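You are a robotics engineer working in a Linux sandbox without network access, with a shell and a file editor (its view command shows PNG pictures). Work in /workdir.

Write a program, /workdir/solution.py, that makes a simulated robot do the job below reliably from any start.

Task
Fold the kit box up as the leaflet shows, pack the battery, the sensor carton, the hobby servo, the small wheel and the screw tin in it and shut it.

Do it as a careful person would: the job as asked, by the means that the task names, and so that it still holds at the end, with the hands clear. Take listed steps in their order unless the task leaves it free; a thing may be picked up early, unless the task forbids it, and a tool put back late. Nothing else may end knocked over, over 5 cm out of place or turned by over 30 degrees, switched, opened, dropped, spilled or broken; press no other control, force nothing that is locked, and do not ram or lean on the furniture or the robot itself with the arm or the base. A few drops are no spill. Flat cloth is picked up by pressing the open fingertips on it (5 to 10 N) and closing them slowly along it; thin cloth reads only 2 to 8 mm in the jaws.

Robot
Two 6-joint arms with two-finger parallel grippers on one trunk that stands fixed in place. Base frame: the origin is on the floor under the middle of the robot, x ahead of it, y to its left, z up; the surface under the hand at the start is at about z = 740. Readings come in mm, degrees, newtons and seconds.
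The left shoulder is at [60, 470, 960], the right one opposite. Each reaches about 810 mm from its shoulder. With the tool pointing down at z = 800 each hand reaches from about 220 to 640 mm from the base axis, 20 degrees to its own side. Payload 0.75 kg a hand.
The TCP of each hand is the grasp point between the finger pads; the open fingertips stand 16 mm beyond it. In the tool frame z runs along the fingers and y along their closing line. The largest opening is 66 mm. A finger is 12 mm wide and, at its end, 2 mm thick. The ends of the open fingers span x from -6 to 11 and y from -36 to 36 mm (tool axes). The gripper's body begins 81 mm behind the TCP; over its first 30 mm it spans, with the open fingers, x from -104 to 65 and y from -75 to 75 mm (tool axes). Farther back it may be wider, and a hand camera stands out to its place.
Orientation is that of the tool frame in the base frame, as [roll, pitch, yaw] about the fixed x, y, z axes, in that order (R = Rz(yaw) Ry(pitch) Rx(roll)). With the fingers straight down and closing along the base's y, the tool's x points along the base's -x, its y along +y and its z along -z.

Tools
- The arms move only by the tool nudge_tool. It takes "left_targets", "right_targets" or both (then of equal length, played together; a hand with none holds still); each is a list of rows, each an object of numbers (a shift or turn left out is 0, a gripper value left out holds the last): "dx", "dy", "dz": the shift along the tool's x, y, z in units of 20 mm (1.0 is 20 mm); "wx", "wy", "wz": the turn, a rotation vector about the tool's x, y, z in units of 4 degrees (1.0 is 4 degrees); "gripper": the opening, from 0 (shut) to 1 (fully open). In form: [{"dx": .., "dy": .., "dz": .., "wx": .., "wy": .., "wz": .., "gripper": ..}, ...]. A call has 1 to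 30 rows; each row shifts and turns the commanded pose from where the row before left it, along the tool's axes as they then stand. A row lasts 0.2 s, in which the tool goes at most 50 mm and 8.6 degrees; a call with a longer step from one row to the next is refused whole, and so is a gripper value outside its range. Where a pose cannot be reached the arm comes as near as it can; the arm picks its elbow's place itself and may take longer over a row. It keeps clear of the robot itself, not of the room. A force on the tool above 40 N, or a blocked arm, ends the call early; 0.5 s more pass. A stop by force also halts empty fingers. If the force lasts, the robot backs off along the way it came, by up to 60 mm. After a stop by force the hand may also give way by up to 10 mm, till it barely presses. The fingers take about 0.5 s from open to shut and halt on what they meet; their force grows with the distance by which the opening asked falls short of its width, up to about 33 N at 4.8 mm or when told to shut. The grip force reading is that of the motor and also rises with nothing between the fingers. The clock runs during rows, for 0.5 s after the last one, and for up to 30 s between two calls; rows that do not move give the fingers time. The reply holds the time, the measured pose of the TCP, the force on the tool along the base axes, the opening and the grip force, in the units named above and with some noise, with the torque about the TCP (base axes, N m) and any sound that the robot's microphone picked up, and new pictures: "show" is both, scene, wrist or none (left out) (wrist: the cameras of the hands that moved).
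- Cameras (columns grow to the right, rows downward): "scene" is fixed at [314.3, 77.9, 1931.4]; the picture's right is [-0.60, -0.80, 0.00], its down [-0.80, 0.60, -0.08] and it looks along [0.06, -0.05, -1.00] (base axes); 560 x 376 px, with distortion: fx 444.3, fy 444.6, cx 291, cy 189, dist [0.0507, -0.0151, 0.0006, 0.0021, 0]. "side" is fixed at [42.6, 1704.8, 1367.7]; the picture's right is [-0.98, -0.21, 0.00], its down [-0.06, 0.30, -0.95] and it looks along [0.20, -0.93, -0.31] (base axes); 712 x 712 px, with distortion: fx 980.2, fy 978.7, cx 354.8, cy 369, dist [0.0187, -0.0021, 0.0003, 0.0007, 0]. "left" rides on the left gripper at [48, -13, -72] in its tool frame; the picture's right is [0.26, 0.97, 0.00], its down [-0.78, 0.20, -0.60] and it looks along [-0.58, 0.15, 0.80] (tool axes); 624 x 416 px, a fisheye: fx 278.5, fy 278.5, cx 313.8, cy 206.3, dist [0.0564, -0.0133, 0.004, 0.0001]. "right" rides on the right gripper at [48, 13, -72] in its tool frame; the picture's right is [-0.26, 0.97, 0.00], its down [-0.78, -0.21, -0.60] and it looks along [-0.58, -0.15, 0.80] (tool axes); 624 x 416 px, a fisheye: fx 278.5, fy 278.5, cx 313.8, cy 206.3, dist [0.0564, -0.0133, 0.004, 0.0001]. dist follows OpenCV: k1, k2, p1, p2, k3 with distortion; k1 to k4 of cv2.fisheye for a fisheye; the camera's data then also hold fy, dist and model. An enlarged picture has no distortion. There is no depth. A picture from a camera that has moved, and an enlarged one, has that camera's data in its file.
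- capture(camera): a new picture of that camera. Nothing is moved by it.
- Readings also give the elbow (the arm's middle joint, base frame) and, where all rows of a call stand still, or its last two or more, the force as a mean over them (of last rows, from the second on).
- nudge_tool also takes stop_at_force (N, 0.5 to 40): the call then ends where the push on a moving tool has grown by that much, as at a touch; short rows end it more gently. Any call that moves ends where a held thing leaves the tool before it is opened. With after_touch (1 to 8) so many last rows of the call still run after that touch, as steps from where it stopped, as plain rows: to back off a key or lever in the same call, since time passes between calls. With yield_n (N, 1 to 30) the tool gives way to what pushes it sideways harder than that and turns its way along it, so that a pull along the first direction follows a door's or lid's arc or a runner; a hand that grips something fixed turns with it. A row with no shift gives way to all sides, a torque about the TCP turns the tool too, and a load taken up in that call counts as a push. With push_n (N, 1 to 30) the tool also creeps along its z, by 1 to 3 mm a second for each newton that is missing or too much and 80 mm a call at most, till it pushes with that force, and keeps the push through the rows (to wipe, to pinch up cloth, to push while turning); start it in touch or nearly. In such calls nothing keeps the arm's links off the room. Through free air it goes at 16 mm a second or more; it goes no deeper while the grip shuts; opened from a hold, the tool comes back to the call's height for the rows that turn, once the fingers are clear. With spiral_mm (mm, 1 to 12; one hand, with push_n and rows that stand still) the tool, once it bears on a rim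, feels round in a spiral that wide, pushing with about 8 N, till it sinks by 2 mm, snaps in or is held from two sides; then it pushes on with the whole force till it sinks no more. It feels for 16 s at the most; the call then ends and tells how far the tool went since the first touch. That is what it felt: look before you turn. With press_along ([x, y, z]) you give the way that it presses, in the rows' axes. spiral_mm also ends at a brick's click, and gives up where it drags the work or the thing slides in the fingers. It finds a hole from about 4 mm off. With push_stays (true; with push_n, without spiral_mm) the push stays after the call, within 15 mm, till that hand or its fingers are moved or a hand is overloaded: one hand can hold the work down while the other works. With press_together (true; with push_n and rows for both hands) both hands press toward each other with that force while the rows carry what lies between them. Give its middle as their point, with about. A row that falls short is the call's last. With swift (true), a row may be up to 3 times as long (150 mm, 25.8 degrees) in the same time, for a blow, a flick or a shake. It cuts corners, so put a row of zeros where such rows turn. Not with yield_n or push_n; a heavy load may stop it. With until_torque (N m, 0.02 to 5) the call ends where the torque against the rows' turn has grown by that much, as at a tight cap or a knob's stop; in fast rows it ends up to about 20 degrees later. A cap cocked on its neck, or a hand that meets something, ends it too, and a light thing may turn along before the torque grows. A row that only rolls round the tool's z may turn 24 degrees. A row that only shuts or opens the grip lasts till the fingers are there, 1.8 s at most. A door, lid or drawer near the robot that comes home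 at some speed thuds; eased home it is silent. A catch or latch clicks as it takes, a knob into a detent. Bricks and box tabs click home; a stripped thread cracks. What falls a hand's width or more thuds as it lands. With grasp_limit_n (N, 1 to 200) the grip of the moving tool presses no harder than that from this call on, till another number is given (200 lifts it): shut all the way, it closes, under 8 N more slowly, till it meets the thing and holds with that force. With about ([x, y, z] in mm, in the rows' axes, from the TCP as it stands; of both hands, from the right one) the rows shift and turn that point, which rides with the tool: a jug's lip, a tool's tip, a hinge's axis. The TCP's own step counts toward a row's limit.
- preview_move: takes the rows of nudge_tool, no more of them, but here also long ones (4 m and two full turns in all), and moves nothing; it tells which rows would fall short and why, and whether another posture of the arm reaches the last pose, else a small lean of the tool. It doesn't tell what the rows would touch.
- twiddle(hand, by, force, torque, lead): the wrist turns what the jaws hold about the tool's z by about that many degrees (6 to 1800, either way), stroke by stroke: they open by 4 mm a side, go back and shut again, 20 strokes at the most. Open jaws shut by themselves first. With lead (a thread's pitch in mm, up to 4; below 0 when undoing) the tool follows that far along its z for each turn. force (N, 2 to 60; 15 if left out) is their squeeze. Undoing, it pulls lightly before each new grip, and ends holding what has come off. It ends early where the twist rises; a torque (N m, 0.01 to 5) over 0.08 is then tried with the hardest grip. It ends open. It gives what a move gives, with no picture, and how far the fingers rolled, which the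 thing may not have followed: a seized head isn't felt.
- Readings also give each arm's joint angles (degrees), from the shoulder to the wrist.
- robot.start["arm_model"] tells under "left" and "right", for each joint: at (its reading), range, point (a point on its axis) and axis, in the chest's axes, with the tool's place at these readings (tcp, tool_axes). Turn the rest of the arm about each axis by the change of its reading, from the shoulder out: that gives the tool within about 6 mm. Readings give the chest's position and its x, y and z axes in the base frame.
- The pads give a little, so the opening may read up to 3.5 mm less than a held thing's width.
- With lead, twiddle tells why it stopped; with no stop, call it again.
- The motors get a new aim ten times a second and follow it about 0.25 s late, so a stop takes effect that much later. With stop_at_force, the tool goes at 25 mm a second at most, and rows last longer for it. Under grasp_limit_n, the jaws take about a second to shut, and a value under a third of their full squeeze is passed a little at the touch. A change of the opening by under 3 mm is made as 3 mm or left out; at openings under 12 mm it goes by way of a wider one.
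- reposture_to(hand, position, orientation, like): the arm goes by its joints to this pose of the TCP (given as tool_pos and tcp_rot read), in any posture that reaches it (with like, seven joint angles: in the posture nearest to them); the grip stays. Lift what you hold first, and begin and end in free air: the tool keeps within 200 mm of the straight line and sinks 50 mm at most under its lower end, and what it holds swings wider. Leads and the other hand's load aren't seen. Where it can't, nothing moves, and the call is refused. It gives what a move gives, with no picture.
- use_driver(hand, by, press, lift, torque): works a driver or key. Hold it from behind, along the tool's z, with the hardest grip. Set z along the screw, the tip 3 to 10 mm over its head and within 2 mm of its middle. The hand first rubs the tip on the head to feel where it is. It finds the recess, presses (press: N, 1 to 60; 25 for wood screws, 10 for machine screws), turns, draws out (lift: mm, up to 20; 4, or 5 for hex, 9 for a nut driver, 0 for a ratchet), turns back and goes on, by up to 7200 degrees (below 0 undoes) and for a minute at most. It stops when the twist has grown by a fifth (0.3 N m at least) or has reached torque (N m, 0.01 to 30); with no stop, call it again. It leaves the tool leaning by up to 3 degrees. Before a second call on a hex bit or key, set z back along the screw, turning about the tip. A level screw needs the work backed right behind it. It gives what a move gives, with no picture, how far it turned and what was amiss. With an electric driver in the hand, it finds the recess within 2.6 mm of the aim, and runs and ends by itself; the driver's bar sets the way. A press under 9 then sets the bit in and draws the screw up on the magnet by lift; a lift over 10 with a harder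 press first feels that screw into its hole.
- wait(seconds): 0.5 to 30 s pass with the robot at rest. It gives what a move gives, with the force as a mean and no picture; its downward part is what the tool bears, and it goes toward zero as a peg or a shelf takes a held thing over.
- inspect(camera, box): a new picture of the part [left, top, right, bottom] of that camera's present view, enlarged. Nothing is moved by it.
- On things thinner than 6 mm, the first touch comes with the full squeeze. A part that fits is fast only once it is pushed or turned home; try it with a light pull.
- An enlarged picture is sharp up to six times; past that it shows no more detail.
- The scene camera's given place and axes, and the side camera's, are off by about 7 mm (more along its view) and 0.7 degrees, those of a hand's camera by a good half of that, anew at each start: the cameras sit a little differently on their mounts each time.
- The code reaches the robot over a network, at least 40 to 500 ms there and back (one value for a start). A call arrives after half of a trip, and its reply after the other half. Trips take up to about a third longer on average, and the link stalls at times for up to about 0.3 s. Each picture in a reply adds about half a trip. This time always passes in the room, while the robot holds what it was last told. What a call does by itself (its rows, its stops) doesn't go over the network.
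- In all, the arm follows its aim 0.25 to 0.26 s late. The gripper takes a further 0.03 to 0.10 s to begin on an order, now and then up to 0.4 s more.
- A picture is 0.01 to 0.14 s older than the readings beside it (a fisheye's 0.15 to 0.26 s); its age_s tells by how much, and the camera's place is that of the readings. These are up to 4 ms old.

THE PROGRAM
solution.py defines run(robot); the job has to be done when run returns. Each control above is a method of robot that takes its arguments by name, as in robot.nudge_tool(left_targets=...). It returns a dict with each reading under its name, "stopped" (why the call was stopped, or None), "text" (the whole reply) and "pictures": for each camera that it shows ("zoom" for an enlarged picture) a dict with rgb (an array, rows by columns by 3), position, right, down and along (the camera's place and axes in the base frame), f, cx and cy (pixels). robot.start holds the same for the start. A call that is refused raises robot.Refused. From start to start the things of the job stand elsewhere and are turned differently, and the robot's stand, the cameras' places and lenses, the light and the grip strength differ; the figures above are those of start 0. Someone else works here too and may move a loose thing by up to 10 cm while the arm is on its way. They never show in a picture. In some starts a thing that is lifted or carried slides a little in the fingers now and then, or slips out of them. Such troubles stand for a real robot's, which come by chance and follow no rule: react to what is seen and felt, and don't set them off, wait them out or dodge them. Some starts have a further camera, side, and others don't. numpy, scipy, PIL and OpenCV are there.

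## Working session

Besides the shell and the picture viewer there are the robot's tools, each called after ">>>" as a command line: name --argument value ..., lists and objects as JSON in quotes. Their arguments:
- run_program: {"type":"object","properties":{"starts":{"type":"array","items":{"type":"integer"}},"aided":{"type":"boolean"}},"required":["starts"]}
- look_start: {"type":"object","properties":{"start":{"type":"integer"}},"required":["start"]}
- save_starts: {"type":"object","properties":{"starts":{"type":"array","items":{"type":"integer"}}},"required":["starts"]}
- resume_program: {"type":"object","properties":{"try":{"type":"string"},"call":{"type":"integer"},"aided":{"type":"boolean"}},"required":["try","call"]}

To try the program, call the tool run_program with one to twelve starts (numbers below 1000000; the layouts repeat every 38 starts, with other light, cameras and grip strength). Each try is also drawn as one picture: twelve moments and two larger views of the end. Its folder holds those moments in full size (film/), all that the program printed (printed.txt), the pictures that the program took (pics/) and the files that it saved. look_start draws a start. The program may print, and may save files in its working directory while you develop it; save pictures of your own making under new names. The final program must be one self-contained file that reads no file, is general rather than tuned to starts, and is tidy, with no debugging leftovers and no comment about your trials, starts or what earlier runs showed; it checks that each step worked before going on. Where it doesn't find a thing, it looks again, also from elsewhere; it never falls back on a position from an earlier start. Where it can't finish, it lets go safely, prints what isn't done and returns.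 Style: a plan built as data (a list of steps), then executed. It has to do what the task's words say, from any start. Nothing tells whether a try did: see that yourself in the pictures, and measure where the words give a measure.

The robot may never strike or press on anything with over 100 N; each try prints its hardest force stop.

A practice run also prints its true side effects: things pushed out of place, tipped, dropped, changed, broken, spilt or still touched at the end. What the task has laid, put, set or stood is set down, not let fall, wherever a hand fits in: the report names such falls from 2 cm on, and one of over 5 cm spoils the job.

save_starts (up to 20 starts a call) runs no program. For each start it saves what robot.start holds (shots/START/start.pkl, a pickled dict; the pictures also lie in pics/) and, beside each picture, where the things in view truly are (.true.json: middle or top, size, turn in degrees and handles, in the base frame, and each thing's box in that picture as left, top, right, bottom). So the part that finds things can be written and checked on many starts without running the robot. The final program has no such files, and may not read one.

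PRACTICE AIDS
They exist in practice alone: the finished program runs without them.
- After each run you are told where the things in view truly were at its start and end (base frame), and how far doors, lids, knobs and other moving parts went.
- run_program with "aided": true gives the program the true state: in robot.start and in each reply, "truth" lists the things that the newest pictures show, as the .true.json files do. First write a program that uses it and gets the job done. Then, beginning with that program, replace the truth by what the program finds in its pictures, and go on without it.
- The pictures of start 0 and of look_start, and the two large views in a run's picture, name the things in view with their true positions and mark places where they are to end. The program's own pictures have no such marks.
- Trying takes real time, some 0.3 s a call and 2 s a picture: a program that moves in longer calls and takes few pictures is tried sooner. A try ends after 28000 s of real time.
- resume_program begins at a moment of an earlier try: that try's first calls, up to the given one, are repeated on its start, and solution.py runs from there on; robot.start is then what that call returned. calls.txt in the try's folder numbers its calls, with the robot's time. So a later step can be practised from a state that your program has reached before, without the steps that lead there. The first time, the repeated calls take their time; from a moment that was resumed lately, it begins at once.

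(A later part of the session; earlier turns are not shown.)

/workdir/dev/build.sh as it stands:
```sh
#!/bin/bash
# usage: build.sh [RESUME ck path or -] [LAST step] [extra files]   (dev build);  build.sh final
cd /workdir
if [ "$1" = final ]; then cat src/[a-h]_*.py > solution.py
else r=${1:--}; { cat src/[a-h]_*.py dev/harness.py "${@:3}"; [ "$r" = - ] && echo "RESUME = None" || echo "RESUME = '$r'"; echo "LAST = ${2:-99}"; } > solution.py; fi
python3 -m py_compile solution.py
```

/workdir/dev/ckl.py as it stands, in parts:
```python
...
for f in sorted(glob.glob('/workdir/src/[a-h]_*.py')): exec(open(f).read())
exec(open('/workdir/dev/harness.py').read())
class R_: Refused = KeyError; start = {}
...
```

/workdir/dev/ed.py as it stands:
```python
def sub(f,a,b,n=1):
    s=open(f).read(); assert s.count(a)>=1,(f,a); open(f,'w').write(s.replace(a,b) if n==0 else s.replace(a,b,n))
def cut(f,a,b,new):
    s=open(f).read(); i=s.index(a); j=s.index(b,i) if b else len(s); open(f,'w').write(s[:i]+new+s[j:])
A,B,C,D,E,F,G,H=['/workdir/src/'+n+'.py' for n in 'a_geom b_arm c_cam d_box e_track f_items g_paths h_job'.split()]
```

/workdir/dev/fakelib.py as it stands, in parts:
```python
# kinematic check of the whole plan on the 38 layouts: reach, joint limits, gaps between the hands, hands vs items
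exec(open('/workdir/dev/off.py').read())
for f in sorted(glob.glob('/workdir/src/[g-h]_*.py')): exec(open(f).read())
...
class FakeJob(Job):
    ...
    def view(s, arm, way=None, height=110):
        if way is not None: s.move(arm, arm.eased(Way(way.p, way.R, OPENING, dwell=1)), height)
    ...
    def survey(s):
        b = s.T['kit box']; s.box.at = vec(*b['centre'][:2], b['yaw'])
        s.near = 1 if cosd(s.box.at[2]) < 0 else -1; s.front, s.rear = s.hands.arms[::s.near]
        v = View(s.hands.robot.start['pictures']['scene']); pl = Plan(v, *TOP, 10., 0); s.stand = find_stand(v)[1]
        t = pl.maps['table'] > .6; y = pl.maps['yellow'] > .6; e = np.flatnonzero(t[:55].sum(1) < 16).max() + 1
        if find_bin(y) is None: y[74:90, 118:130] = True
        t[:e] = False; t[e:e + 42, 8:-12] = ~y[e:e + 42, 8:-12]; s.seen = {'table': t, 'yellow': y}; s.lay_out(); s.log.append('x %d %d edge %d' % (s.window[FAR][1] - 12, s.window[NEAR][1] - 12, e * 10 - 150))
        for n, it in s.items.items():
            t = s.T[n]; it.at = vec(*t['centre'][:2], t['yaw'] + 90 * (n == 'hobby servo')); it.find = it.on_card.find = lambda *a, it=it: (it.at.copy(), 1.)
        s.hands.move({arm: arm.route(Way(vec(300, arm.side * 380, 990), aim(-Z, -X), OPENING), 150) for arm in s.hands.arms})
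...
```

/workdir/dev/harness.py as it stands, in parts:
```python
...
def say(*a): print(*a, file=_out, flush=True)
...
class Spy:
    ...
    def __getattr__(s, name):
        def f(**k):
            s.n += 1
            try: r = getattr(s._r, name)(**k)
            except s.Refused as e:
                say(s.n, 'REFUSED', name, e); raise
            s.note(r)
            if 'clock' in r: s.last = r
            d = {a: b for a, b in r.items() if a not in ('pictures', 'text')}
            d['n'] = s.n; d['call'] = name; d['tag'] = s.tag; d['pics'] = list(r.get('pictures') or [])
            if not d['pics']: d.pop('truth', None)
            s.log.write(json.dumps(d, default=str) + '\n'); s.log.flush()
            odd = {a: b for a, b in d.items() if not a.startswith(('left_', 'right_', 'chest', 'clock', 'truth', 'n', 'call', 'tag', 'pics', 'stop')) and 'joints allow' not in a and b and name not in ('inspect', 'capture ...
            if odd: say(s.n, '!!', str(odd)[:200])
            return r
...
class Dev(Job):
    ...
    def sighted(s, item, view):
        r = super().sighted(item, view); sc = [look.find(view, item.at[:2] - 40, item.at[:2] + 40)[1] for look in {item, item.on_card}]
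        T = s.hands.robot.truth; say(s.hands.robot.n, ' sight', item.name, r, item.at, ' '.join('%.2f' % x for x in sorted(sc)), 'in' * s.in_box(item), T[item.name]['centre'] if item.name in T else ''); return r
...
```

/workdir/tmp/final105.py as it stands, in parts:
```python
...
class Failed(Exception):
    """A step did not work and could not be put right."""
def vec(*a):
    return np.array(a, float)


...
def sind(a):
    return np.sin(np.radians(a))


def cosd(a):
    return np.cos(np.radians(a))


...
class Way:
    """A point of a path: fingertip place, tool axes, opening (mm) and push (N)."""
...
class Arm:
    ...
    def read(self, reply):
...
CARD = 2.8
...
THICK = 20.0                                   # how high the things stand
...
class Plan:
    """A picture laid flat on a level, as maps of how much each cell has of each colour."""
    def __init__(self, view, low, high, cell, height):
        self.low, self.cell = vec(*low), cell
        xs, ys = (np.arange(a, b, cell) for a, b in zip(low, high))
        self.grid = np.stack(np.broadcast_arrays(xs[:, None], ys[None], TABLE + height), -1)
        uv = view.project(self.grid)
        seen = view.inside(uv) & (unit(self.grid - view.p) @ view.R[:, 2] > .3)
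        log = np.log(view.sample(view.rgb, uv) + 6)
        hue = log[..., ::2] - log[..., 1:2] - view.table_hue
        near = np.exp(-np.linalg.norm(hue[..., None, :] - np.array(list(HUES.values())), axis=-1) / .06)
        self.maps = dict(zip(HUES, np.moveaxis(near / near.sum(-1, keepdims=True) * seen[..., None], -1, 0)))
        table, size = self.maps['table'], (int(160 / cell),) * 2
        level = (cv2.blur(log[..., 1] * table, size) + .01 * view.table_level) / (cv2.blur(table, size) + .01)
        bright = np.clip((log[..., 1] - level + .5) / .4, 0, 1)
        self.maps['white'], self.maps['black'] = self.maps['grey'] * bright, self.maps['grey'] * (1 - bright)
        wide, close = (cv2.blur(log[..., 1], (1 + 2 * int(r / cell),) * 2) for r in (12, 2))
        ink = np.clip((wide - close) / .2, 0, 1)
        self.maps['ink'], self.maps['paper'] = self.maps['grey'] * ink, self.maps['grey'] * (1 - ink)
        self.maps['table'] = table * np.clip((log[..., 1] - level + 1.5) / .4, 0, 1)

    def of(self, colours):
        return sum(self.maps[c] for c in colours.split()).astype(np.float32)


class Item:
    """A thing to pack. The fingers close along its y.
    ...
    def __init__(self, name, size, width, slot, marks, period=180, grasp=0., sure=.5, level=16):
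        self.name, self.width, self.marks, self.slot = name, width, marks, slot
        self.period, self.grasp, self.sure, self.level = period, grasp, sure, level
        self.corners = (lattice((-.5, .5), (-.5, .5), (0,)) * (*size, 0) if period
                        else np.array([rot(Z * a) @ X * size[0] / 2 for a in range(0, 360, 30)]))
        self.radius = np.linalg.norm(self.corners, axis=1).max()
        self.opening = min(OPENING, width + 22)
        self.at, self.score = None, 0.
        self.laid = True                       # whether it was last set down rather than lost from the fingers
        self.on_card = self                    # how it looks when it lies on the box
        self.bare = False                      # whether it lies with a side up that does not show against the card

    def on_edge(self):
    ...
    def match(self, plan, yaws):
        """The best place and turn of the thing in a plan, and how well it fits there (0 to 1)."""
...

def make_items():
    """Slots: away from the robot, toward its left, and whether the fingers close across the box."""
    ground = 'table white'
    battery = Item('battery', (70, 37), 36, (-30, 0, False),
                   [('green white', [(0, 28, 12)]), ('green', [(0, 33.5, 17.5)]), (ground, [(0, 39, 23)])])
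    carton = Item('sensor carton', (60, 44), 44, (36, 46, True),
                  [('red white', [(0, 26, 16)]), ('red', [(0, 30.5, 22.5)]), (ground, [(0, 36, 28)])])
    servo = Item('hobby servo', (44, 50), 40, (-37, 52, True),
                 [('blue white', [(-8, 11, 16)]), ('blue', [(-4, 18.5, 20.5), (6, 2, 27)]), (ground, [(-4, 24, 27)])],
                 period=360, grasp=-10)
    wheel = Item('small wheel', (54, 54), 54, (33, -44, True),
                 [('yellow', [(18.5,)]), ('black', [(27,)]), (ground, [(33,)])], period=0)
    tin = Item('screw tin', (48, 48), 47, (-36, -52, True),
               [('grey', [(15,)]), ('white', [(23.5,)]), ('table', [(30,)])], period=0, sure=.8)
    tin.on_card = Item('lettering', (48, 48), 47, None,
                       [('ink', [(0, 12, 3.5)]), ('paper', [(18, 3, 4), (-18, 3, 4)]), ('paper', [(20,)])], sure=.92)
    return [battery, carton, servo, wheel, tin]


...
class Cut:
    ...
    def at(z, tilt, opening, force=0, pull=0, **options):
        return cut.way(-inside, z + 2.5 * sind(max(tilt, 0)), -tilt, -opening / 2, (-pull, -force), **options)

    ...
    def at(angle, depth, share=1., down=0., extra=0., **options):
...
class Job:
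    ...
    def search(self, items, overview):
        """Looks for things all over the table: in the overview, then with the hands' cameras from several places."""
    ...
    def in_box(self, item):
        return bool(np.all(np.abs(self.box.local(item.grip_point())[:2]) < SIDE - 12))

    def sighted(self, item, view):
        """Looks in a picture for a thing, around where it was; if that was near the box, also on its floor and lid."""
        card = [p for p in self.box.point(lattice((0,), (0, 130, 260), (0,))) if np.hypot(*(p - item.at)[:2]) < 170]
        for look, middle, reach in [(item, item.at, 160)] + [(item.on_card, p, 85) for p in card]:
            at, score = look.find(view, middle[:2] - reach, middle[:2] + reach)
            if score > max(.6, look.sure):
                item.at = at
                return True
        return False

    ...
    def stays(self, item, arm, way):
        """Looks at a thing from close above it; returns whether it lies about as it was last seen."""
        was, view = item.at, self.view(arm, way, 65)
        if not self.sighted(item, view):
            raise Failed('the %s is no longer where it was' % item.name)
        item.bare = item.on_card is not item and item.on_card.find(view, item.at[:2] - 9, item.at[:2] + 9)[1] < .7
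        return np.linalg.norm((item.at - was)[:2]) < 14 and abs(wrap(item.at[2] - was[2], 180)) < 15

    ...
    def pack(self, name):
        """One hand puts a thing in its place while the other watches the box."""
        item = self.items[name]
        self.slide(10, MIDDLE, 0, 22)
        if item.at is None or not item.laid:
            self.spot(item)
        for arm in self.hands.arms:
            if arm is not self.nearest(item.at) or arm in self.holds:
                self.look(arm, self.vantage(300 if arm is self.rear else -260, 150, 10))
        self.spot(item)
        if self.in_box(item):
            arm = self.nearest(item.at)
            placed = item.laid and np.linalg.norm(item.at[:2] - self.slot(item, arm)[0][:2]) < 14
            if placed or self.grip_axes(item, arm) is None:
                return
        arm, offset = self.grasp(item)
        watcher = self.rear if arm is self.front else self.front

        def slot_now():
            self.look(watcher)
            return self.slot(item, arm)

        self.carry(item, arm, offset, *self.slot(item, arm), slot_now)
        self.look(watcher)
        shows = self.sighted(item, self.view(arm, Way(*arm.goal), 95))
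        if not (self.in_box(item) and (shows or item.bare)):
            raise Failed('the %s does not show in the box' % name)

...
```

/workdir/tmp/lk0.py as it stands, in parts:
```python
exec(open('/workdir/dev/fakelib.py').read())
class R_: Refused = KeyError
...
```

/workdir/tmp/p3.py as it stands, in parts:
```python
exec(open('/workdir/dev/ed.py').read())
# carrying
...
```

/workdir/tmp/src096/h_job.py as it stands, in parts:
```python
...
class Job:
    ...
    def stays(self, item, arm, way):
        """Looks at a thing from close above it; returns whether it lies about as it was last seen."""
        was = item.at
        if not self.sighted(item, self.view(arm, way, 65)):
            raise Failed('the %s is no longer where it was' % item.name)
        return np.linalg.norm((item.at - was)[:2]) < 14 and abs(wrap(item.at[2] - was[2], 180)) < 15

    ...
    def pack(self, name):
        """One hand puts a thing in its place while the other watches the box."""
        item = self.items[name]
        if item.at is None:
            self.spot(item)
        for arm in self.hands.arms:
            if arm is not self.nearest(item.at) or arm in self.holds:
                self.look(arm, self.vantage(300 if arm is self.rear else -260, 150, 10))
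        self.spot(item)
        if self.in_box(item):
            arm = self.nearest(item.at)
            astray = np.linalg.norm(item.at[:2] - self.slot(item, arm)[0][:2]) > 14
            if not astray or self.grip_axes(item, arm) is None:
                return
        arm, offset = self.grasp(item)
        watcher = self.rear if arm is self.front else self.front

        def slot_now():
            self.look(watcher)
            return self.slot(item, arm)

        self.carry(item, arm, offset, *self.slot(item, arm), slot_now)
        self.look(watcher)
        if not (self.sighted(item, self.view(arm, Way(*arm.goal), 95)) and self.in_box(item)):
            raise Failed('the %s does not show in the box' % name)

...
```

```bash
cd /workdir; cat > tmp/p.py <<'EOF'
exec(open('/workdir/dev/ed.py').read())
sub(H,"""        shows = self.sighted(item, self.view(arm, Way(*arm.goal), 95))
        if not (self.in_box(item) and (shows or item.bare)):
            raise""","""        if not (self.sighted(item, self.view(arm, Way(*arm.goal), 95)) and self.in_box(item)):
            raise""")
sub(H,"""        was, view = item.at, self.view(arm, way, 65)
        if not self.sighted(item, view):
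            raise Failed('the %s is no longer where it was' % item.name)
        item.bare = item.on_card is not item and item.on_card.find(view, item.at[:2] - 9, item.at[:2] + 9)[1] < .7
""","""        was = item.at
        if not self.sighted(item, self.view(arm, way, 65)):
            raise Failed('the %s is no longer where it was' % item.name)
""")
sub(F,"""        self.on_card = self                    # how it looks when it lies on the box
        self.bare = False                      # whether it lies with a side up that does not show against the card
""","""        self.on_card = [self]                  # how it may look when it lies on the box
""")
sub(H,"[(item.on_card, p, 85) for p in card]","[(look, p, 85) for look in item.on_card for p in card]")
cut(F,"    tin.on_card = Item(","    return [battery","""    lettering = [('ink', [(0, 12, 3.5)]), ('paper', [(18, 3, 4), (-18, 3, 4)]), ('paper', [(20,)])]
    tin.on_card = [Item('lettering', (48, 48), 47, None, lettering, sure=.92), Outline(23.5)]
""")
sub(F,"def make_items():",'''class Outline:
    """The round outline of a grey thing, which is all that shows of its underside against the card."""

    sure = .88

    def __init__(self, radius):
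        self.radius = radius

    def find(self, view, low, high):
        rim = int(self.radius) + 2
        plan = Plan(view, low - rim, high + rim, 1., THICK + CARD)
        dx, dy = np.gradient(cv2.GaussianBlur(plan.tones, (0, 0), 1), axis=(0, 1))
        edges = []
        for a in range(0, 360, 10):
            across, along = (np.linalg.norm(dx * cosd(b) + dy * sind(b), axis=-1) for b in (a, a + 90))
            shift = [-round(self.radius * part) for part in (cosd(a), sind(a))]
            edges.append(np.roll(np.clip((across - along) / .015, 0, 1), shift, (0, 1)))
        score = (np.mean(edges, 0) * cv2.blur(plan.of('grey'), (31, 31)))[rim:-rim, rim:-rim]
        return vec(*low + np.unravel_index(score.argmax(), score.shape), 0), score.max()


def make_items():''')
sub(F,"""        self.maps['table'] = table * np.clip((log[..., 1] - level + 1.5) / .4, 0, 1)
""","""        self.maps['table'] = table * np.clip((log[..., 1] - level + 1.5) / .4, 0, 1)
        self.tones = np.dstack([log[..., 1], 2.5 * (log[..., 2] - log[..., 0])])
""")
sub('/workdir/dev/harness.py',"for look in {item, item.on_card}","for look in {item, *item.on_card}")
sub('/workdir/dev/fakelib.py',"it.find = it.on_card.find =","it.find =")
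EOF
python3 tmp/p.py; grep -n "CARD *=" src/*.py; cat > tmp/q.py <<'EOF'
import sys; sys.path.insert(0,'/workdir/dev')
from vlib import *
from e42 import view
o=Outline(23.5)
for f in sorted(glob.glob('runs/105_start230/pics/35*.png')):
    t=time.time(); print(f[-13:], o.find(view(f),vec(315,-325),vec(485,-155)), time.time()-t)
EOF
OMP_NUM_THREADS=1 python3 tmp/q.py; grep -n -i "stop\|force" runs/105_start226/calls.txt runs/105_start231/calls.txt | head; cat runs/105_start231/printed.txt
```

```text
src/d_box.py:5:CARD = 2.8
/350_left.png (array([ 315., -325.,    0.]), np.float64(0.0)) 0.1225583553314209
350_right.png (array([ 379., -258.,    0.]), np.float64(0.9810456701057404)) 0.10808467864990234
/351_left.png (array([ 453., -294.,    0.]), np.float64(0.6839898935630018)) 0.11189126968383789
351_right.png (array([ 387., -249.,    0.]), np.float64(0.7441449718596685)) 0.11422514915466309
/352_left.png (array([ 367., -209.,    0.]), np.float64(0.6099367020057993)) 0.1107492446899414
352_right.png (array([ 382., -253.,    0.]), np.float64(0.990160346031189)) 0.10986495018005371
353_right.png (array([ 383., -260.,    0.]), np.float64(0.976756458298962)) 0.11116600036621094
354_right.png (array([ 376., -257.,    0.]), np.float64(0.9682496639163523)) 0.11180639266967773
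357_scene.png (array([ 387., -276.,    0.]), np.float64(0.9586921486502864)) 0.10696101188659668
358_right.png (array([ 381., -264.,    0.]), np.float64(0.9627656744798727)) 0.12703204154968262
359_right.png (array([ 384., -260.,    0.]), np.float64(0.9668783511241723)) 0.11681532859802246
The box is folded, packed and shut.
```

```bash
cd /workdir; python3 - <<'EOF'
exec(open('/workdir/dev/ed.py').read())
sub('/workdir/dev/harness.py',"            if odd: say","            if r.get('stopped'): say(s.n, 'STOP', name, r['stopped'][:150])\n            if odd: say")
EOF
dev/build.sh; tail -12 runs/105_start231/calls.txt; awk '{d=$2-p; p=$2; if (d>9) print $0, d}' runs/105_start231/calls.txt | tr '\n' ';'
```

```text
281 936.1 s nudge_tool
282 938.6 s nudge_tool
283 940.7 s nudge_tool
284 942.4 s nudge_tool
285 944.0 s nudge_tool
286 945.7 s wait
287 948.0 s nudge_tool
288 950.5 s nudge_tool
289 955.0 s nudge_tool
290 958.0 s nudge_tool
291 962.6 s nudge_tool
292 966.0 s nudge_tool
261 841.8 s nudge_tool 9.3;
```

>>> run_program --starts '[230,231,226,222]' --aided true

```text
start 230: the program ran to its end; ended at 1023 s after 330 calls; force stops 0; side effects: none; picture: runs/106_start230/film.png
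truly, at the start (base frame, mm): kit box middle [428.0, 11.0, 741.0], turned -176.0 degrees; battery middle [359.0, 315.0, 749.0], turned -76.0 degrees; kit box inside top [428.0, 9.0, 743.0], turned -176.0 degrees; sensor carton middle [464.0, 290.0, 750.0], turned -102.0 degrees; hobby servo middle [284.0, 198.0, 750.0], turned -166.0 degrees; small wheel middle [283.0, -407.0, 750.0], turned 140.0 degrees; screw tin middle [374.0, -395.0, 750.0], turned 94.0 degrees; kit box inner wall middle [415.0, 193.0, 741.0], turned to -0.0 degrees (shut 90.0, open 0.0); kit box wall top middle [417.0, 163.0, 741.0], turned to -0.0 degrees (shut 90.0, open 0.0); kit box front wall middle [419.0, 134.0, 741.0], turned to -0.0 degrees (shut 90.0, open 0.0); kit box right front ear middle [302.0, 125.0, 741.0], turned to -0.0 degrees (shut 90.0, open 0.0); kit box left front ear middle [537.0, 141.0, 741.0], turned to -0.0 degrees (shut 90.0, open 0.0); kit box right side middle [310.0, 3.0, 741.0], turned to 0.0 degrees (shut 90.0, open 0.0); kit box right back ear middle [318.0, -120.0, 741.0], turned to 0.0 degrees (shut 90.0, open 0.0); kit box left side middle [546.0, 19.0, 741.0], turned to 0.0 degrees (shut 90.0, open 0.0); kit box right lid wing middle [337.0, -241.0, 741.0], turned to 0.0 degrees (shut 90.0, open 0.0)
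truly, at the end (base frame, mm): kit box middle [408.0, 28.0, 741.0], turned -180.0 degrees; battery middle [381.0, 25.0, 752.0], turned 0.0 degrees; kit box inside top [408.0, 26.0, 743.0], turned -180.0 degrees; sensor carton middle [446.0, 72.0, 753.0], turned 90.0 degrees; hobby servo middle [373.0, 74.0, 753.0], turned -178.0 degrees; small wheel middle [443.0, -24.0, 753.0], turned -144.0 degrees; screw tin middle [376.0, -29.0, 753.0], turned 111.0 degrees; kit box wall top middle [408.0, 121.0, 795.0], turned to 82.3 degrees (shut 90.0, open 0.0); kit box front wall middle [408.0, 125.0, 768.0], turned to 89.5 degrees (shut 90.0, open 0.0); kit box inner wall middle [408.0, 118.0, 769.0], turned to 96.8 degrees (shut 90.0, open 0.0); kit box lid flap middle [408.0, 113.0, 766.0], turned to 85.7 degrees (shut 90.0, open 0.0); kit box left front ear middle [470.0, 121.0, 768.0], turned to 89.6 degrees (shut 90.0, open 0.0); kit box lid middle [408.0, 21.0, 791.0], turned to 94.1 degrees (shut 90.0, open 0.0); kit box right side middle [317.0, 28.0, 768.0], turned to 91.2 degrees (shut 90.0, open 0.0); kit box right lid wing middle [323.0, 23.0, 771.0], turned to 95.0 degrees (shut 90.0, open 0.0); kit box left lid wing middle [493.0, 24.0, 771.0], turned to 97.1 degrees (shut 90.0, open 0.0)
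truly, parts that move: kit box inner wall turns from 90 (shut) to 0 (open) degrees: -0 at the start, -0 to 99.8 on the way, 96.8 at the end; kit box wall top turns from 90 (shut) to 0 (open) degrees: -0 at the start, -0.2 to 95.2 on the way, 82.3 at the end; kit box front wall turns from 90 (shut) to 0 (open) degrees: -0 at the start, -0.2 to 90.5 on the way, 89.5 at the end; kit box right front ear turns from 90 (shut) to 0 (open) degrees: -0 at the start, -76 to 152.3 on the way, 89.6 at the end; kit box left front ear turns from 90 (shut) to 0 (open) degrees: -0 at the start, -75.4 to 152.2 on the way, 89.6 at the end; kit box right side turns from 90 (shut) to 0 (open) degrees: 0 at the start, 0 to 160.2 on the way, 91.2 at the end; kit box right back ear turns from 90 (shut) to 0 (open) degrees: 0 at the start, -76 to 156.1 on the way, 89.9 at the end; kit box left side turns from 90 (shut) to 0 (open) degrees: 0 at the start, 0 to 160.1 on the way, 90.6 at the end
Trouble trying to pack the battery: stopped in row 11 (left hand): the held thing left the tool; the commanded pose is now the measured one

start 231: the program ran to its end; ended at 973 s after 291 calls; force stops 0; side effects: none; picture: runs/106_start231/film.png
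truly, at the start (base frame, mm): kit box middle [486.0, 12.0, 741.0], turned -167.0 degrees; battery middle [362.0, 390.0, 749.0], turned 179.0 degrees; kit box inside top [487.0, 10.0, 743.0], turned -167.0 degrees; sensor carton middle [636.0, 255.0, 750.0], turned 59.0 degrees; hobby servo middle [553.0, 316.0, 750.0], turned 107.0 degrees; small wheel middle [549.0, -454.0, 750.0], turned 15.0 degrees; screw tin middle [426.0, -387.0, 750.0], turned -75.0 degrees; kit box right back ear middle [400.0, -135.0, 741.0], turned to 0.0 degrees (shut 90.0, open 0.0); kit box right side middle [371.0, -16.0, 741.0], turned to 0.0 degrees (shut 90.0, open 0.0); kit box inner wall middle [444.0, 189.0, 741.0], turned to -0.0 degrees (shut 90.0, open 0.0); kit box wall top middle [451.0, 161.0, 741.0], turned to -0.0 degrees (shut 90.0, open 0.0); kit box right front ear middle [343.0, 104.0, 741.0], turned to -0.0 degrees (shut 90.0, open 0.0); kit box front wall middle [458.0, 132.0, 741.0], turned to -0.0 degrees (shut 90.0, open 0.0); kit box right lid wing middle [438.0, -252.0, 741.0], turned to 0.0 degrees (shut 90.0, open 0.0); kit box back wall middle [515.0, -108.0, 741.0], turned to -0.0 degrees (shut 90.0, open 0.0); kit box lid middle [542.0, -223.0, 741.0], turned to 0.0 degrees (shut 90.0, open 0.0)
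truly, at the end (base frame, mm): kit box middle [415.0, 45.0, 741.0], turned 178.0 degrees; battery middle [387.0, 44.0, 752.0], turned 177.0 degrees; kit box inside top [415.0, 43.0, 743.0], turned 178.0 degrees; sensor carton middle [452.0, 88.0, 753.0], turned -92.0 degrees; hobby servo middle [377.0, 95.0, 753.0], turned -1.0 degrees; small wheel middle [445.0, -6.0, 753.0], turned 101.0 degrees; screw tin middle [375.0, -12.0, 753.0], turned -29.0 degrees; kit box wall top middle [418.0, 138.0, 795.0], turned to 89.7 degrees (shut 90.0, open 0.0); kit box front wall middle [418.0, 141.0, 768.0], turned to 89.5 degrees (shut 90.0, open 0.0); kit box inner wall middle [418.0, 134.0, 768.0], turned to 89.5 degrees (shut 90.0, open 0.0); kit box lid flap middle [418.0, 130.0, 766.0], turned to 85.7 degrees (shut 90.0, open 0.0); kit box right front ear middle [357.0, 140.0, 767.0], turned to 89.6 degrees (shut 90.0, open 0.0); kit box left front ear middle [480.0, 136.0, 767.0], turned to 89.6 degrees (shut 90.0, open 0.0); kit box lid middle [414.0, 38.0, 791.0], turned to 94.1 degrees (shut 90.0, open 0.0); kit box right side middle [324.0, 48.0, 768.0], turned to 91.2 degrees (shut 90.0, open 0.0); kit box right lid wing middle [329.0, 44.0, 771.0], turned to 94.9 degrees (shut 90.0, open 0.0)
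truly, parts that move: kit box right back ear turns from 90 (shut) to 0 (open) degrees: 0 at the start, -74.8 to 159.4 on the way, 89.8 at the end; kit box right side turns from 90 (shut) to 0 (open) degrees: 0 at the start, 0 to 159.9 on the way, 91.2 at the end; kit box inner wall turns from 90 (shut) to 0 (open) degrees: -0 at the start, -0 to 109.8 on the way, 89.5 at the end; kit box wall top turns from 90 (shut) to 0 (open) degrees: -0 at the start, -0.1 to 96.5 on the way, 89.7 at the end; kit box right front ear turns from 90 (shut) to 0 (open) degrees: -0 at the start, -74.8 to 154.2 on the way, 89.6 at the end; kit box front wall turns from 90 (shut) to 0 (open) degrees: -0 at the start, -0.1 to 90.5 on the way, 89.5 at the end; kit box right lid wing turns from 90 (shut) to 0 (open) degrees: 0 at the start, 0 to 161.3 on the way, 94.9 at the end; kit box back wall turns from 90 (shut) to 0 (open) degrees: -0 at the start, -0.2 to 90.5 on the way, 87.8 at the end

start 226: the program ran to its end; ended at 1022 s after 312 calls; force stops 0; side effects: none; picture: runs/106_start226/film.png
truly, at the start (base frame, mm): kit box middle [427.0, -110.0, 741.0], turned 27.0 degrees; battery middle [519.0, 293.0, 749.0], turned -134.0 degrees; kit box inside top [426.0, -109.0, 743.0], turned 27.0 degrees; sensor carton middle [442.0, 448.0, 750.0], turned 163.0 degrees; hobby servo middle [244.0, 313.0, 750.0], turned -58.0 degrees; small wheel middle [431.0, -508.0, 750.0], turned -90.0 degrees; screw tin middle [364.0, -365.0, 750.0], turned 83.0 degrees; kit box left front ear middle [377.0, -273.0, 741.0], turned to -0.0 degrees (shut 90.0, open 0.0); kit box front wall middle [482.0, -220.0, 741.0], turned to -0.0 degrees (shut 90.0, open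 0.0); kit box left side middle [321.0, -164.0, 741.0], turned to 0.0 degrees (shut 90.0, open 0.0); kit box wall top middle [496.0, -247.0, 741.0], turned to -0.0 degrees (shut 90.0, open 0.0); kit box inner wall middle [509.0, -273.0, 741.0], turned to -0.0 degrees (shut 90.0, open 0.0); kit box right lid wing middle [412.0, 157.0, 741.0], turned to 0.0 degrees (shut 90.0, open 0.0); kit box lid middle [318.0, 105.0, 741.0], turned to 0.0 degrees (shut 90.0, open 0.0); kit box lid flap middle [266.0, 206.0, 741.0], turned to 0.0 degrees (shut 90.0, open 0.0); kit box right front ear middle [587.0, -166.0, 741.0], turned to -0.0 degrees (shut 90.0, open 0.0)
truly, at the end (base frame, mm): kit box middle [412.0, -32.0, 741.0], turned 2.0 degrees; battery middle [381.0, -25.0, 752.0], turned -177.0 degrees; kit box inside top [412.0, -30.0, 743.0], turned 2.0 degrees; sensor carton middle [445.0, 23.0, 753.0], turned 92.0 degrees; hobby servo middle [375.0, 25.0, 753.0], turned -178.0 degrees; small wheel middle [445.0, -69.0, 753.0], turned 9.0 degrees; screw tin middle [376.0, -80.0, 753.0], turned 156.0 degrees; kit box wall top middle [416.0, -125.0, 795.0], turned to 82.2 degrees (shut 90.0, open 0.0); kit box front wall middle [416.0, -129.0, 768.0], turned to 89.5 degrees (shut 90.0, open 0.0); kit box inner wall middle [416.0, -122.0, 769.0], turned to 97.0 degrees (shut 90.0, open 0.0); kit box lid flap middle [416.0, -117.0, 766.0], turned to 85.6 degrees (shut 90.0, open 0.0); kit box left front ear middle [354.0, -128.0, 768.0], turned to 89.6 degrees (shut 90.0, open 0.0); kit box right front ear middle [477.0, -123.0, 767.0], turned to 89.6 degrees (shut 90.0, open 0.0); kit box lid middle [412.0, -25.0, 791.0], turned to 94.3 degrees (shut 90.0, open 0.0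); kit box left lid wing middle [328.0, -31.0, 770.0], turned to 99.5 degrees (shut 90.0, open 0.0); kit box left side middle [321.0, -36.0, 768.0], turned to 90.9 degrees (shut 90.0, open 0.0)
truly, parts that move: kit box left front ear turns from 90 (shut) to 0 (open) degrees: -0 at the start, -72.2 to 153.2 on the way, 89.6 at the end; kit box front wall turns from 90 (shut) to 0 (open) degrees: -0 at the start, -0.1 to 90.5 on the way, 89.5 at the end; kit box left side turns from 90 (shut) to 0 (open) degrees: 0 at the start, 0 to 159 on the way, 90.9 at the end; kit box wall top turns from 90 (shut) to 0 (open) degrees: -0 at the start, -0.1 to 96.7 on the way, 82.2 at the end; kit box inner wall turns from 90 (shut) to 0 (open) degrees: -0 at the start, -0 to 110.5 on the way, 97 at the end; kit box right lid wing turns from 90 (shut) to 0 (open) degrees: 0 at the start, 0 to 170.1 on the way, 100.3 at the end; kit box lid turns from 90 (shut) to 0 (open) degrees: 0 at the start, -2.8 to 94.3 on the way, 94.3 at the end; kit box lid flap turns from 90 (shut) to 0 (open) degrees: 0 at the start, 0 to 129.7 on the way, 85.6 at the end
Trouble trying to pack the sensor carton: the hand met something at the sensor carton

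start 222: the program ran to its end; ended at 1176 s after 338 calls; force stops 1, the hardest at 42 N; side effects: none; picture: runs/106_start222/film.png
truly, at the start (base frame, mm): kit box middle [373.0, 77.0, 741.0], turned 150.0 degrees; battery middle [381.0, 442.0, 749.0], turned -167.0 degrees; kit box inside top [372.0, 75.0, 743.0], turned 150.0 degrees; sensor carton middle [504.0, 413.0, 750.0], turned -152.0 degrees; hobby servo middle [245.0, 517.0, 750.0], turned 53.0 degrees; small wheel middle [346.0, -332.0, 750.0], turned 93.0 degrees; screw tin middle [429.0, -372.0, 750.0], turned 171.0 degrees; kit box inner wall middle [465.0, 234.0, 741.0], turned to -0.0 degrees (shut 90.0, open 0.0); kit box wall top middle [450.0, 209.0, 741.0], turned to -0.0 degrees (shut 90.0, open 0.0); kit box back wall middle [310.0, -30.0, 741.0], turned to -0.0 degrees (shut 90.0, open 0.0); kit box lid middle [251.0, -131.0, 741.0], turned to 0.0 degrees (shut 90.0, open 0.0); kit box right front ear middle [333.0, 242.0, 741.0], turned to -0.0 degrees (shut 90.0, open 0.0); kit box front wall middle [435.0, 183.0, 741.0], turned to -0.0 degrees (shut 90.0, open 0.0); kit box right back ear middle [209.0, 31.0, 741.0], turned to 0.0 degrees (shut 90.0, open 0.0); kit box left back ear middle [412.0, -89.0, 741.0], turned to 0.0 degrees (shut 90.0, open 0.0); kit box right lid wing middle [156.0, -80.0, 741.0], turned to 0.0 degrees (shut 90.0, open 0.0)
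truly, at the end (base frame, mm): kit box middle [384.0, 35.0, 741.0], turned 180.0 degrees; battery middle [354.0, 31.0, 752.0], turned 180.0 degrees; kit box inside top [384.0, 34.0, 743.0], turned 180.0 degrees; sensor carton middle [417.0, 78.0, 753.0], turned -90.0 degrees; hobby servo middle [346.0, 85.0, 753.0], turned 0.0 degrees; small wheel middle [420.0, -18.0, 753.0], turned 169.0 degrees; screw tin middle [352.0, -24.0, 753.0], turned -174.0 degrees; kit box wall top middle [384.0, 129.0, 795.0], turned to 82.2 degrees (shut 90.0, open 0.0); kit box front wall middle [384.0, 132.0, 768.0], turned to 89.5 degrees (shut 90.0, open 0.0); kit box inner wall middle [384.0, 125.0, 769.0], turned to 96.9 degrees (shut 90.0, open 0.0); kit box lid flap middle [384.0, 120.0, 766.0], turned to 85.6 degrees (shut 90.0, open 0.0); kit box right front ear middle [322.0, 129.0, 767.0], turned to 89.6 degrees (shut 90.0, open 0.0); kit box left front ear middle [446.0, 129.0, 768.0], turned to 89.6 degrees (shut 90.0, open 0.0); kit box lid middle [384.0, 28.0, 791.0], turned to 94.2 degrees (shut 90.0, open 0.0); kit box right side middle [293.0, 35.0, 768.0], turned to 91.2 degrees (shut 90.0, open 0.0); kit box right lid wing middle [299.0, 31.0, 770.0], turned to 95.5 degrees (shut 90.0, open 0.0)
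truly, parts that move: kit box inner wall turns from 90 (shut) to 0 (open) degrees: -0 at the start, -0 to 100.2 on the way, 96.9 at the end; kit box wall top turns from 90 (shut) to 0 (open) degrees: -0 at the start, -0.3 to 95.7 on the way, 82.2 at the end; kit box back wall turns from 90 (shut) to 0 (open) degrees: -0 at the start, -0.3 to 90.5 on the way, 87.8 at the end; kit box lid turns from 90 (shut) to 0 (open) degrees: 0 at the start, -0.3 to 94.2 on the way, 94.2 at the end; kit box right front ear turns from 90 (shut) to 0 (open) degrees: -0 at the start, -72.8 to 152 on the way, 89.6 at the end; kit box front wall turns from 90 (shut) to 0 (open) degrees: -0 at the start, -0.2 to 90.5 on the way, 89.5 at the end; kit box right back ear turns from 90 (shut) to 0 (open) degrees: 0 at the start, -72.8 to 153.8 on the way, 89.5 at the end; kit box left back ear turns from 90 (shut) to 0 (open) degrees: 0 at the start, -75 to 157.3 on the way, 89.5 at the end
Trouble trying to fold up the near side: stopped in row 16 (left hand): the force on the tool passed its limit at 42 N (the readings are from after the stop); the commanded pose is now the measured one
```

```bash
cd /workdir; grep -n "STOP\|TROUBLE\|CRASH\|TOPPLE\|DONE\|GAVE" runs/106_*/out.txt | cut -c1-260
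```

```text
runs/106_start222/out.txt:36:63 STOP nudge_tool stopped in row 16 (left hand): the force on the tool passed its limit at 42 N (the readings are from after the stop); the commanded pose is now the me
runs/106_start222/out.txt:37:63 TROUBLE stopped in row 16 (left hand): the force on the tool passed its limit at 42 N (the readings are from after the stop); the commanded pose is now the measured one ['fold_side', 'fold_panel', 'pinch', 'move', 'move', 'move'
runs/106_start222/out.txt:212:338 DONE t=1176
runs/106_start226/out.txt:131:207 TROUBLE the hand met something at the sensor carton ['pack', 'grasp']
runs/106_start226/out.txt:197:312 DONE t=1022
runs/106_start230/out.txt:135:215 STOP nudge_tool stopped in row 11 (left hand): the held thing left the tool; the commanded pose is now the measured one
runs/106_start230/out.txt:136:216 TROUBLE stopped in row 11 (left hand): the held thing left the tool; the commanded pose is now the measured one ['pack', 'carry', 'move', 'move', 'move', 'play']
runs/106_start230/out.txt:206:330 DONE t=1023
runs/106_start231/out.txt:188:291 DONE t=972
```

```bash
cd /workdir; cat > solution.py <<'EOF'
def run(robot):
    print(robot.start.get('stopped'))
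    print(robot.start['text'][:1500])
EOF
sed -n 225,312p src/g_paths.py; tail -25 runs/106_start231/out.txt | cut -c1-200
```

```text
    """The lid's angle at which the eye (y, z) sees the flap's edge at a height over the front wall's foot."""
    lids = np.arange(85, 44, -1.)
    y, z = np.array([lid_point(90, lid, LID) + polar(43.4, 90 + lid + flap) - eye for lid in lids]).T
    return np.interp(height, eye[1] - z * (END + eye[0]) / y, lids)


def loosen_ways(box, near, most=56):
    """The lid is lifted by its flap and put back, after which its edge stands clear of the table."""
    cut = Cut(box, (0, 0), (0, 1), (near, 0))

    def at(angle, **options):
        q = lid_point(angle / 2, angle / 2, LID) + polar(22, 90 + angle / 4)
        return cut.way(*q, -angle / 4, 0, **options)

    grasp = [Way(at(0).p + Z * 60, at(0).R, 54), at(0, step=10), at(0, grip=0, dwell=6)]
    lift = [at(angle, step=14) for angle in np.linspace(0, most, 6)[1:]]
    free = at(most * KEEPS, grip=60, dwell=2)
    return grasp, lift, [at(most * KEEPS, step=14), free, Way(free.p + box.R @ vec(0, 10, 70), at(0).R, step=14)]


def lid_way(box, near, back, lid, r, opening=0, push=(0, 0), off=0., **options):
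    """The leading fingertip lies on the lid r from its crease; or, while the lid overhangs, its flank on the edge."""
    R = Cut(box, (0, 0), (0, 1), (near, 0)).R(30)
    rear = np.sign(R[:, 1] @ box.R[:, 1])
    ahead = box.R @ vec(0, *polar(1, max(back + lid, 85) + 90))
    if back + lid > 85 or opening:
        p = box.point(0, *lid_point(back, lid, r, -CARD / 2)) - ahead * (finger_reach(R, -rear, ahead) + off)
    else:
        p = box.point(0, *lid_point(back, lid, LID + 1, -CARD / 2)) - Z * (LID - r)
        p = p - ahead * (finger_reach(R, -rear, ahead, LID - r) + off)
    if lid > 60:
        opening = min(opening, (END + 2.5 - box.local(p)[1]) / cosd(30))
    return Way(p + R[:, 1] * rear * opening / 2, R, opening, box.R @ vec(0, *push), **options)


def lift_ways(at, rest):
    """The shut fingers push the lid up by its edge, on the widest arc, so that the back wall rises first; and back."""
    r = LID - min(25, lid_point(*rest, LID)[1] - 9)
    first = at(*rest, r, off=32)
    up = [Way(first.p + Z * 90, first.R, 0), first, at(*rest, r, off=16, step=6),
          at(*rest, r, 0, (-3, 0), off=5, step=3, dwell=2)]
    for angle in np.linspace(sum(rest), 90, 13)[1:]:
        push = np.interp(angle, (30, 60), (-3, -1.5)), np.interp(angle, (10, 30), (.7, 0))
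        up.append(at(angle * .85, angle * .15, r, 0, push, max(0, 6 - angle / 4), step=8 if angle < 20 else 16))
    up += [at(back, lid, r, 0, polar(1.5, back + lid + 90), step=12)
           for back, lid in ((86, 16), (90, 26), (90, 40), (90, 55))]
    return up, [at(75, 45, r, step=16), at(60, 35, r, step=16), at(60, 35, r, off=65)]


def lower_ways(at, rest):
    """One finger pushes the standing lid over, low down, till the other backs the back wall; and a little farther."""
    first = at(*rest, 45, OPENING, off=25 + max(0, LID * cosd(sum(rest))))
    over = [Way(first.p + Z * 150, first.R, OPENING), first, at(*rest, 45, OPENING, (-1, 0), step=10),
            at(90, max(32, rest[1]), 45, OPENING, (-4.5, 0), step=6, dwell=3)]
    down = [at(90, lid, r, OPENING, polar(3.8, 180 + lid) - (1, 0), step=4)
            for lid, r in ((45, 52), (57, 56), (65, 57))]
    return over + down[:2], down[2]


def tuck_ways(cut, flap, lid, r=30., opening=43.):
    """The outer finger bends the flap in under the half-shut lid; the inner one, on the lid, then takes both down."""
    def at(lid, flap, force=0., down=0., off=0., **options):
        angle = 90 + lid + flap
        y, z = lid_point(90, lid, LID) + polar(r, angle) + polar(CARD / 2 + off, angle - 90)
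        return cut.way(-y, z, 31, opening / 2, (-force, -down), grip=opening, **options)

    near = [at(lid, flap, off=30), at(lid, flap, step=6)]
    near.insert(0, Way(near[0].p + cut.v(30, 0), near[0].R, opening, dwell=1))
    bend = [at(lid, flap + t * (106 - flap), 2 + 8 * t, step=4, dwell=4 * (t == 1)) for t in (.25, .5, .75, 1)]
    return near, bend + [at(a, min(106, 183 - a), 10, 2, step=5, dwell=2 * (a == 81)) for a in (73, 77, 81)]


def press_way(cut, lid, tilt=-5, force=0., opening=56., **options):
    """The inner fingertip lies on the lid near its front edge."""
    y, z = lid_point(90, lid, LID - 38, -CARD / 2)
    return cut.way(-y, z, tilt, -opening / 2, (0, -force), grip=opening, **options)


def rake_ways(p, to, R):
    """The shut fingertips press on the top of a thing; and draw it along, the hand coming upright as it goes."""
    along, upright = unit(to - p), aim(-Z, R[:, 0])
    turn = rotvec(upright @ R.T)
    land = [touching(p + along * 20 + Z * 45, R), touching(p + Z * 20, R, step=10), touching(p + Z * 6, R, step=6),
            touching(p, R, 9, step=1.5, dwell=1)]
    drag = [touching(p + (to - p) * t - Z / 2, rot(turn * t) @ R, 9, step=10) for t in (.04, .35, .7, 1)]
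    for way in drag:
        way.push = way.push + 4 * along
    return land, drag + [touching(to + Z * 3, upright, step=1), touching(to + Z * 45, upright, step=12)]
251    miss [ 0.6 -1.5  3. ] l [   0 -263  152] F[1 0 0] w66 | r [37 55  9] F[0 0 4] w46
253  look l [407.3  23.8 178.8] err [-0.7 -4.2 -0.2] share 0.81/1   | 
254  sight screw tin True [370.3 -26.2 153.5] 0.44 0.96 1.00 in [369.0, -29.0, 753.0]
254 == 20 see that the wings still stand t=806
255  look r [405.3  25.2 178.9] err [-2.7 -2.8 -0.1] share 0.89/1  Rw=95(95) Lw=98(98) | front=90 top=90 inner=89 flap=67 Rfe=90 Rw=95 Lfe=90 Lw=98
255 == 21 slide the box back if it was pushed t=809
255 == 22 shut the lid t=809
256,257  look r [406.2  24.6 178.7] err [-1.8 -3.4 -0.3] share 0.82/2 s269 back=0(?) lid=-0(-0) | front=90 top=90 inner=89 flap=67 Rs=91 Rfe=90 Rbe=93 Rw=95 Ls=91 Lfe=90 Lw=98
258  look l [407.1  23.6 179.1] err [-0.9 -4.4  0.1] share 0.76/1   | 
260    miss [ 3.7 -5.7 -0.3] l [  4 -95  57] F[ 2 -4 26] w0 | r [  5 379 191] F[0 0 1] w66
261    miss [ 2.5 -1.7  1.5] l [  3 -95  57] F[ 1 -2 28] w0 | r [  2 331  25] F[-2 -2  4] w2
265,266  look r [407.   23.7 178.8] err [-2.  -3.3 -0.2] share 0.81/2 s262 back=9(?) lid=-3(?) | front=90 top=90 inner=89 flap=67 Rs=91 Rfe=90 Rbe=93 Ls=91 Lfe=90 Lbe=88
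269    miss [0.9 0.3 1.9] l [  5 -99  55] F[-3  1 21] w0 | r [  1 -36 151] F[2 4 1] w0
272,273  look r [407.3  23.1 179. ] err [-1.7 -4.9 -0. ] share 0.60/18 s202 back=46(?) lid=27(?) | front=90 top=90 inner=90 flap=67 Rs=91 Rfe=90 Rbe=93 Rw=95 Ls=91 Lfe=90
275    miss [ 5.2 -0.9  0.7] l [  25 -111   31] F[-1 -1  0] w0 | r [ 5 78 70] F[2 4 1] w66
277    miss [ 4.3 -1.7  1.3] l [   2 -140   86] F[ 1  0 -2] w0 | r [ 4 71 66] F[2 3 2] w62
278  look l [409.5  27.5 179.6] err [ 0.5 -3.5  0.6] share 0.83/1   | 
279   GAP 115 lid=61(61)
281    miss [11.6 10.1  4.9] l [ 12 -55  69] F[-1 -2  3] w43 | r [10 70 65] F[0 4 1] w62
283    miss [ 3.1 -6.5 -2.2] l [  3 -83  53] F[ 3 -3  1] w55 | r [18 63 66] F[1 1 0] w62
286  look l [412.2  40.6 177.8] err [-2.8 -4.4 -0.2] share 0.79/9   | 
287   GAP 55 lid=77(?)
288,289  look r [413.8  40.6 177.8] err [-1.2 -4.4 -0.2] share 0.78/2 s196 back=102(?) lid=78(94) | front=90 top=90 inner=90 lid=94 flap=86 Rs=91 Rfe=90 Rw=95 Lfe=90
290   peek trouble front=90 top=90 inner=90 lid=94 flap=86 Rs=91 Rfe=90 Rw=95 Lfe=90
291 DONE t=972
```

>>> resume_program --try "105_start231" --call 286

```text
start 231: the program ran to its end; ended at 946 s after 0 calls; force stops 1, the hardest at 40 N; side effects: kit box lid is still touched; picture: runs/107_start231/film.png
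truly, at the start (base frame, mm): kit box middle [486.0, 12.0, 741.0], turned -167.0 degrees; battery middle [362.0, 390.0, 749.0], turned 179.0 degrees; kit box inside top [487.0, 10.0, 743.0], turned -167.0 degrees; sensor carton middle [636.0, 255.0, 750.0], turned 59.0 degrees; hobby servo middle [553.0, 316.0, 750.0], turned 107.0 degrees; small wheel middle [549.0, -454.0, 750.0], turned 15.0 degrees; screw tin middle [426.0, -387.0, 750.0], turned -75.0 degrees; kit box right back ear middle [400.0, -135.0, 741.0], turned to 0.0 degrees (shut 90.0, open 0.0); kit box right side middle [371.0, -16.0, 741.0], turned to 0.0 degrees (shut 90.0, open 0.0); kit box inner wall middle [444.0, 189.0, 741.0], turned to -0.0 degrees (shut 90.0, open 0.0); kit box wall top middle [451.0, 161.0, 741.0], turned to -0.0 degrees (shut 90.0, open 0.0); kit box right front ear middle [343.0, 104.0, 741.0], turned to -0.0 degrees (shut 90.0, open 0.0); kit box front wall middle [458.0, 132.0, 741.0], turned to -0.0 degrees (shut 90.0, open 0.0); kit box right lid wing middle [438.0, -252.0, 741.0], turned to 0.0 degrees (shut 90.0, open 0.0); kit box back wall middle [515.0, -108.0, 741.0], turned to -0.0 degrees (shut 90.0, open 0.0); kit box lid middle [542.0, -223.0, 741.0], turned to 0.0 degrees (shut 90.0, open 0.0)
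truly, at the end (base frame, mm): kit box middle [419.0, 45.0, 741.0], turned 177.0 degrees; battery middle [388.0, 45.0, 752.0], turned 178.0 degrees; kit box inside top [418.0, 44.0, 743.0], turned 177.0 degrees; sensor carton middle [455.0, 90.0, 753.0], turned -93.0 degrees; hobby servo middle [382.0, 96.0, 753.0], turned -2.0 degrees; small wheel middle [449.0, -2.0, 753.0], turned 100.0 degrees; screw tin middle [377.0, -13.0, 753.0], turned -59.0 degrees; kit box wall top middle [423.0, 139.0, 795.0], turned to 83.6 degrees (shut 90.0, open 0.0); kit box inner wall middle [423.0, 135.0, 769.0], turned to 95.6 degrees (shut 90.0, open 0.0); kit box lid flap middle [422.0, 132.0, 766.0], turned to 88.5 degrees (shut 90.0, open 0.0); kit box back wall middle [414.0, -51.0, 768.0], turned to 90.4 degrees (shut 90.0, open 0.0); kit box front wall middle [423.0, 142.0, 768.0], turned to 89.5 degrees (shut 90.0, open 0.0); kit box lid middle [418.0, 41.0, 791.0], turned to 91.7 degrees (shut 90.0, open 0.0); kit box right back ear middle [352.0, -45.0, 768.0], turned to 90.4 degrees (shut 90.0, open 0.0); kit box right front ear middle [361.0, 141.0, 768.0], turned to 89.6 degrees (shut 90.0, open 0.0); kit box left front ear middle [484.0, 136.0, 767.0], turned to 89.6 degrees (shut 90.0, open 0.0)
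truly, parts that move: kit box right back ear turns from 90 (shut) to 0 (open) degrees: 0 at the start, -73.4 to 158.9 on the way, 90.4 at the end; kit box right side turns from 90 (shut) to 0 (open) degrees: 0 at the start, 0 to 159.4 on the way, 90.3 at the end; kit box inner wall turns from 90 (shut) to 0 (open) degrees: -0 at the start, -0 to 110.1 on the way, 95.6 at the end; kit box wall top turns from 90 (shut) to 0 (open) degrees: -0 at the start, -0.1 to 96.7 on the way, 83.6 at the end; kit box right front ear turns from 90 (shut) to 0 (open) degrees: -0 at the start, -73.5 to 153.3 on the way, 89.6 at the end; kit box front wall turns from 90 (shut) to 0 (open) degrees: -0 at the start, -0.1 to 90.5 on the way, 89.5 at the end; kit box right lid wing turns from 90 (shut) to 0 (open) degrees: 0 at the start, 0 to 160.5 on the way, 94.5 at the end; kit box back wall turns from 90 (shut) to 0 (open) degrees: -0 at the start, -1.1 to 90.5 on the way, 90.4 at the end
stopped (left hand): the force on the tool passed its limit at 40 N (the readings are from after the stop); the commanded pose is now the measured one
clock: 945.7
left_tool_pos: [413.9, 97.2, 808.9]
left_tcp_rot: [172.9, 2.8, 177.0]
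left_force: [-0.8, 1.3, 3.9]
left_mean force: [-3.0, 3.58, 27.19]
left_ft_torque: [-0.24, 0.0, 0.02]
left_gripper_width: 55.7
left_gripper_force: 0.1
left_joint angles: [49.2, 44.3, 0.0, 70.5, -7.4, 68.5, 49.2]
left_elbow: [225.1, 278.9, 1133.0]
right_tool_pos: [400.1, -34.1, 820.5]
right_tcp_rot: [150.0, 0.8, 179.5]
right_force: [1.1, 0.8, 0.5]
right_mean force: [-1.65, -2.46, 0.73]
right_ft_torque: [-0.02, 0.03, -0.01]
right_gripper_width: 61.9
right_gripper_force: 0.1
right_joint angles: [44.9, 37.1, 0.0, 87.3, 34.0, 37.8, 21.3]
right_elbow: [221.9, -308.9, 1163.1]
chest position: [-0.2, 0.1, 959.7]
chest axes: [[1.0, 0.0, 0.0001], [0.0, 1.0, 0.0], [-0.0001, 0.0, 1.0]]
stops so far: 1, the hardest at 40 N
stopped (left hand): the force on the tool passed its limit at 40 N (the readings are from after the stop); the commanded pose is now the measured one
```

```bash
cd /workdir; cp tmp/final105.py solution.py
```

```text
(no output)
```

```bash
cd /workdir; cat > tmp/q.py <<'EOF'
import glob,json,re
for f in sorted(glob.glob('runs/0[7-9]*/out.txt')+glob.glob('runs/1*/out.txt')):
    L=open(f).read().split('\n'); 
    for i,l in enumerate(L):
        if re.match(r'\d+    miss',l) and i and ' w5' in l and any('GAP' in x for x in L[max(0,i-5):i]) and not any('look' in x for x in L[i-1:i]):
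            m=re.search(r'miss \[(.*?)\]',l); F=[s for s in re.findall(r'F\[(.*?)\] w(\d+)',l) if s[1] in('55','56','57')]
            if F: print(f[5:-8],l.split()[0],m[1].split()[-1],F[0][0].split()[-1],end=' | ')
EOF
python3 tmp/q.py
```

```text
083_start112 257 -4.8 2 | 083_start34 255 8.3 9 | 083_start34 256 2.7 14 | 083_start34 257 2.5 12 | 083_start34 258 -5.8 11 | 083_start35 279 -4.4 1 | 083_start37 306 -2.3 1 | 083_start76 259 -2.9 1 | 083_start77 307 -0.1 1 | 083_start79 273 -3.7 1 | 083_start81 245 -2.1 1 | 083_start82 308 -0.6 1 | 083_start84 259 -0.4 1 | 083_start93 264 -2.5 1 | 084_start17 308 -1.1 6 | 085_start116 271 0.1 1 | 085_start116 272 -1.7 4 | 085_start118 284 -1.7 4 | 085_start121 287 -1.1 2 | 085_start123 267 -1.3 7 | 085_start124 282 -0.8 4 | 085_start127 333 -1.1 5 | 085_start128 297 -1.6 4 | 085_start129 301 -0.9 6 | 085_start132 270 -1.2 5 | 085_start139 264 -2.5 1 | 085_start143 264 -2.3 5 | 090_start116 338 -2. 3 | 099_start118 338 -1.5 6 | 106_start222 330 -1.4 2 | 106_start226 304 -2.1 6 | 106_start230 322 -1.1 4 | 106_start231 283 -2.2 1 | 
```

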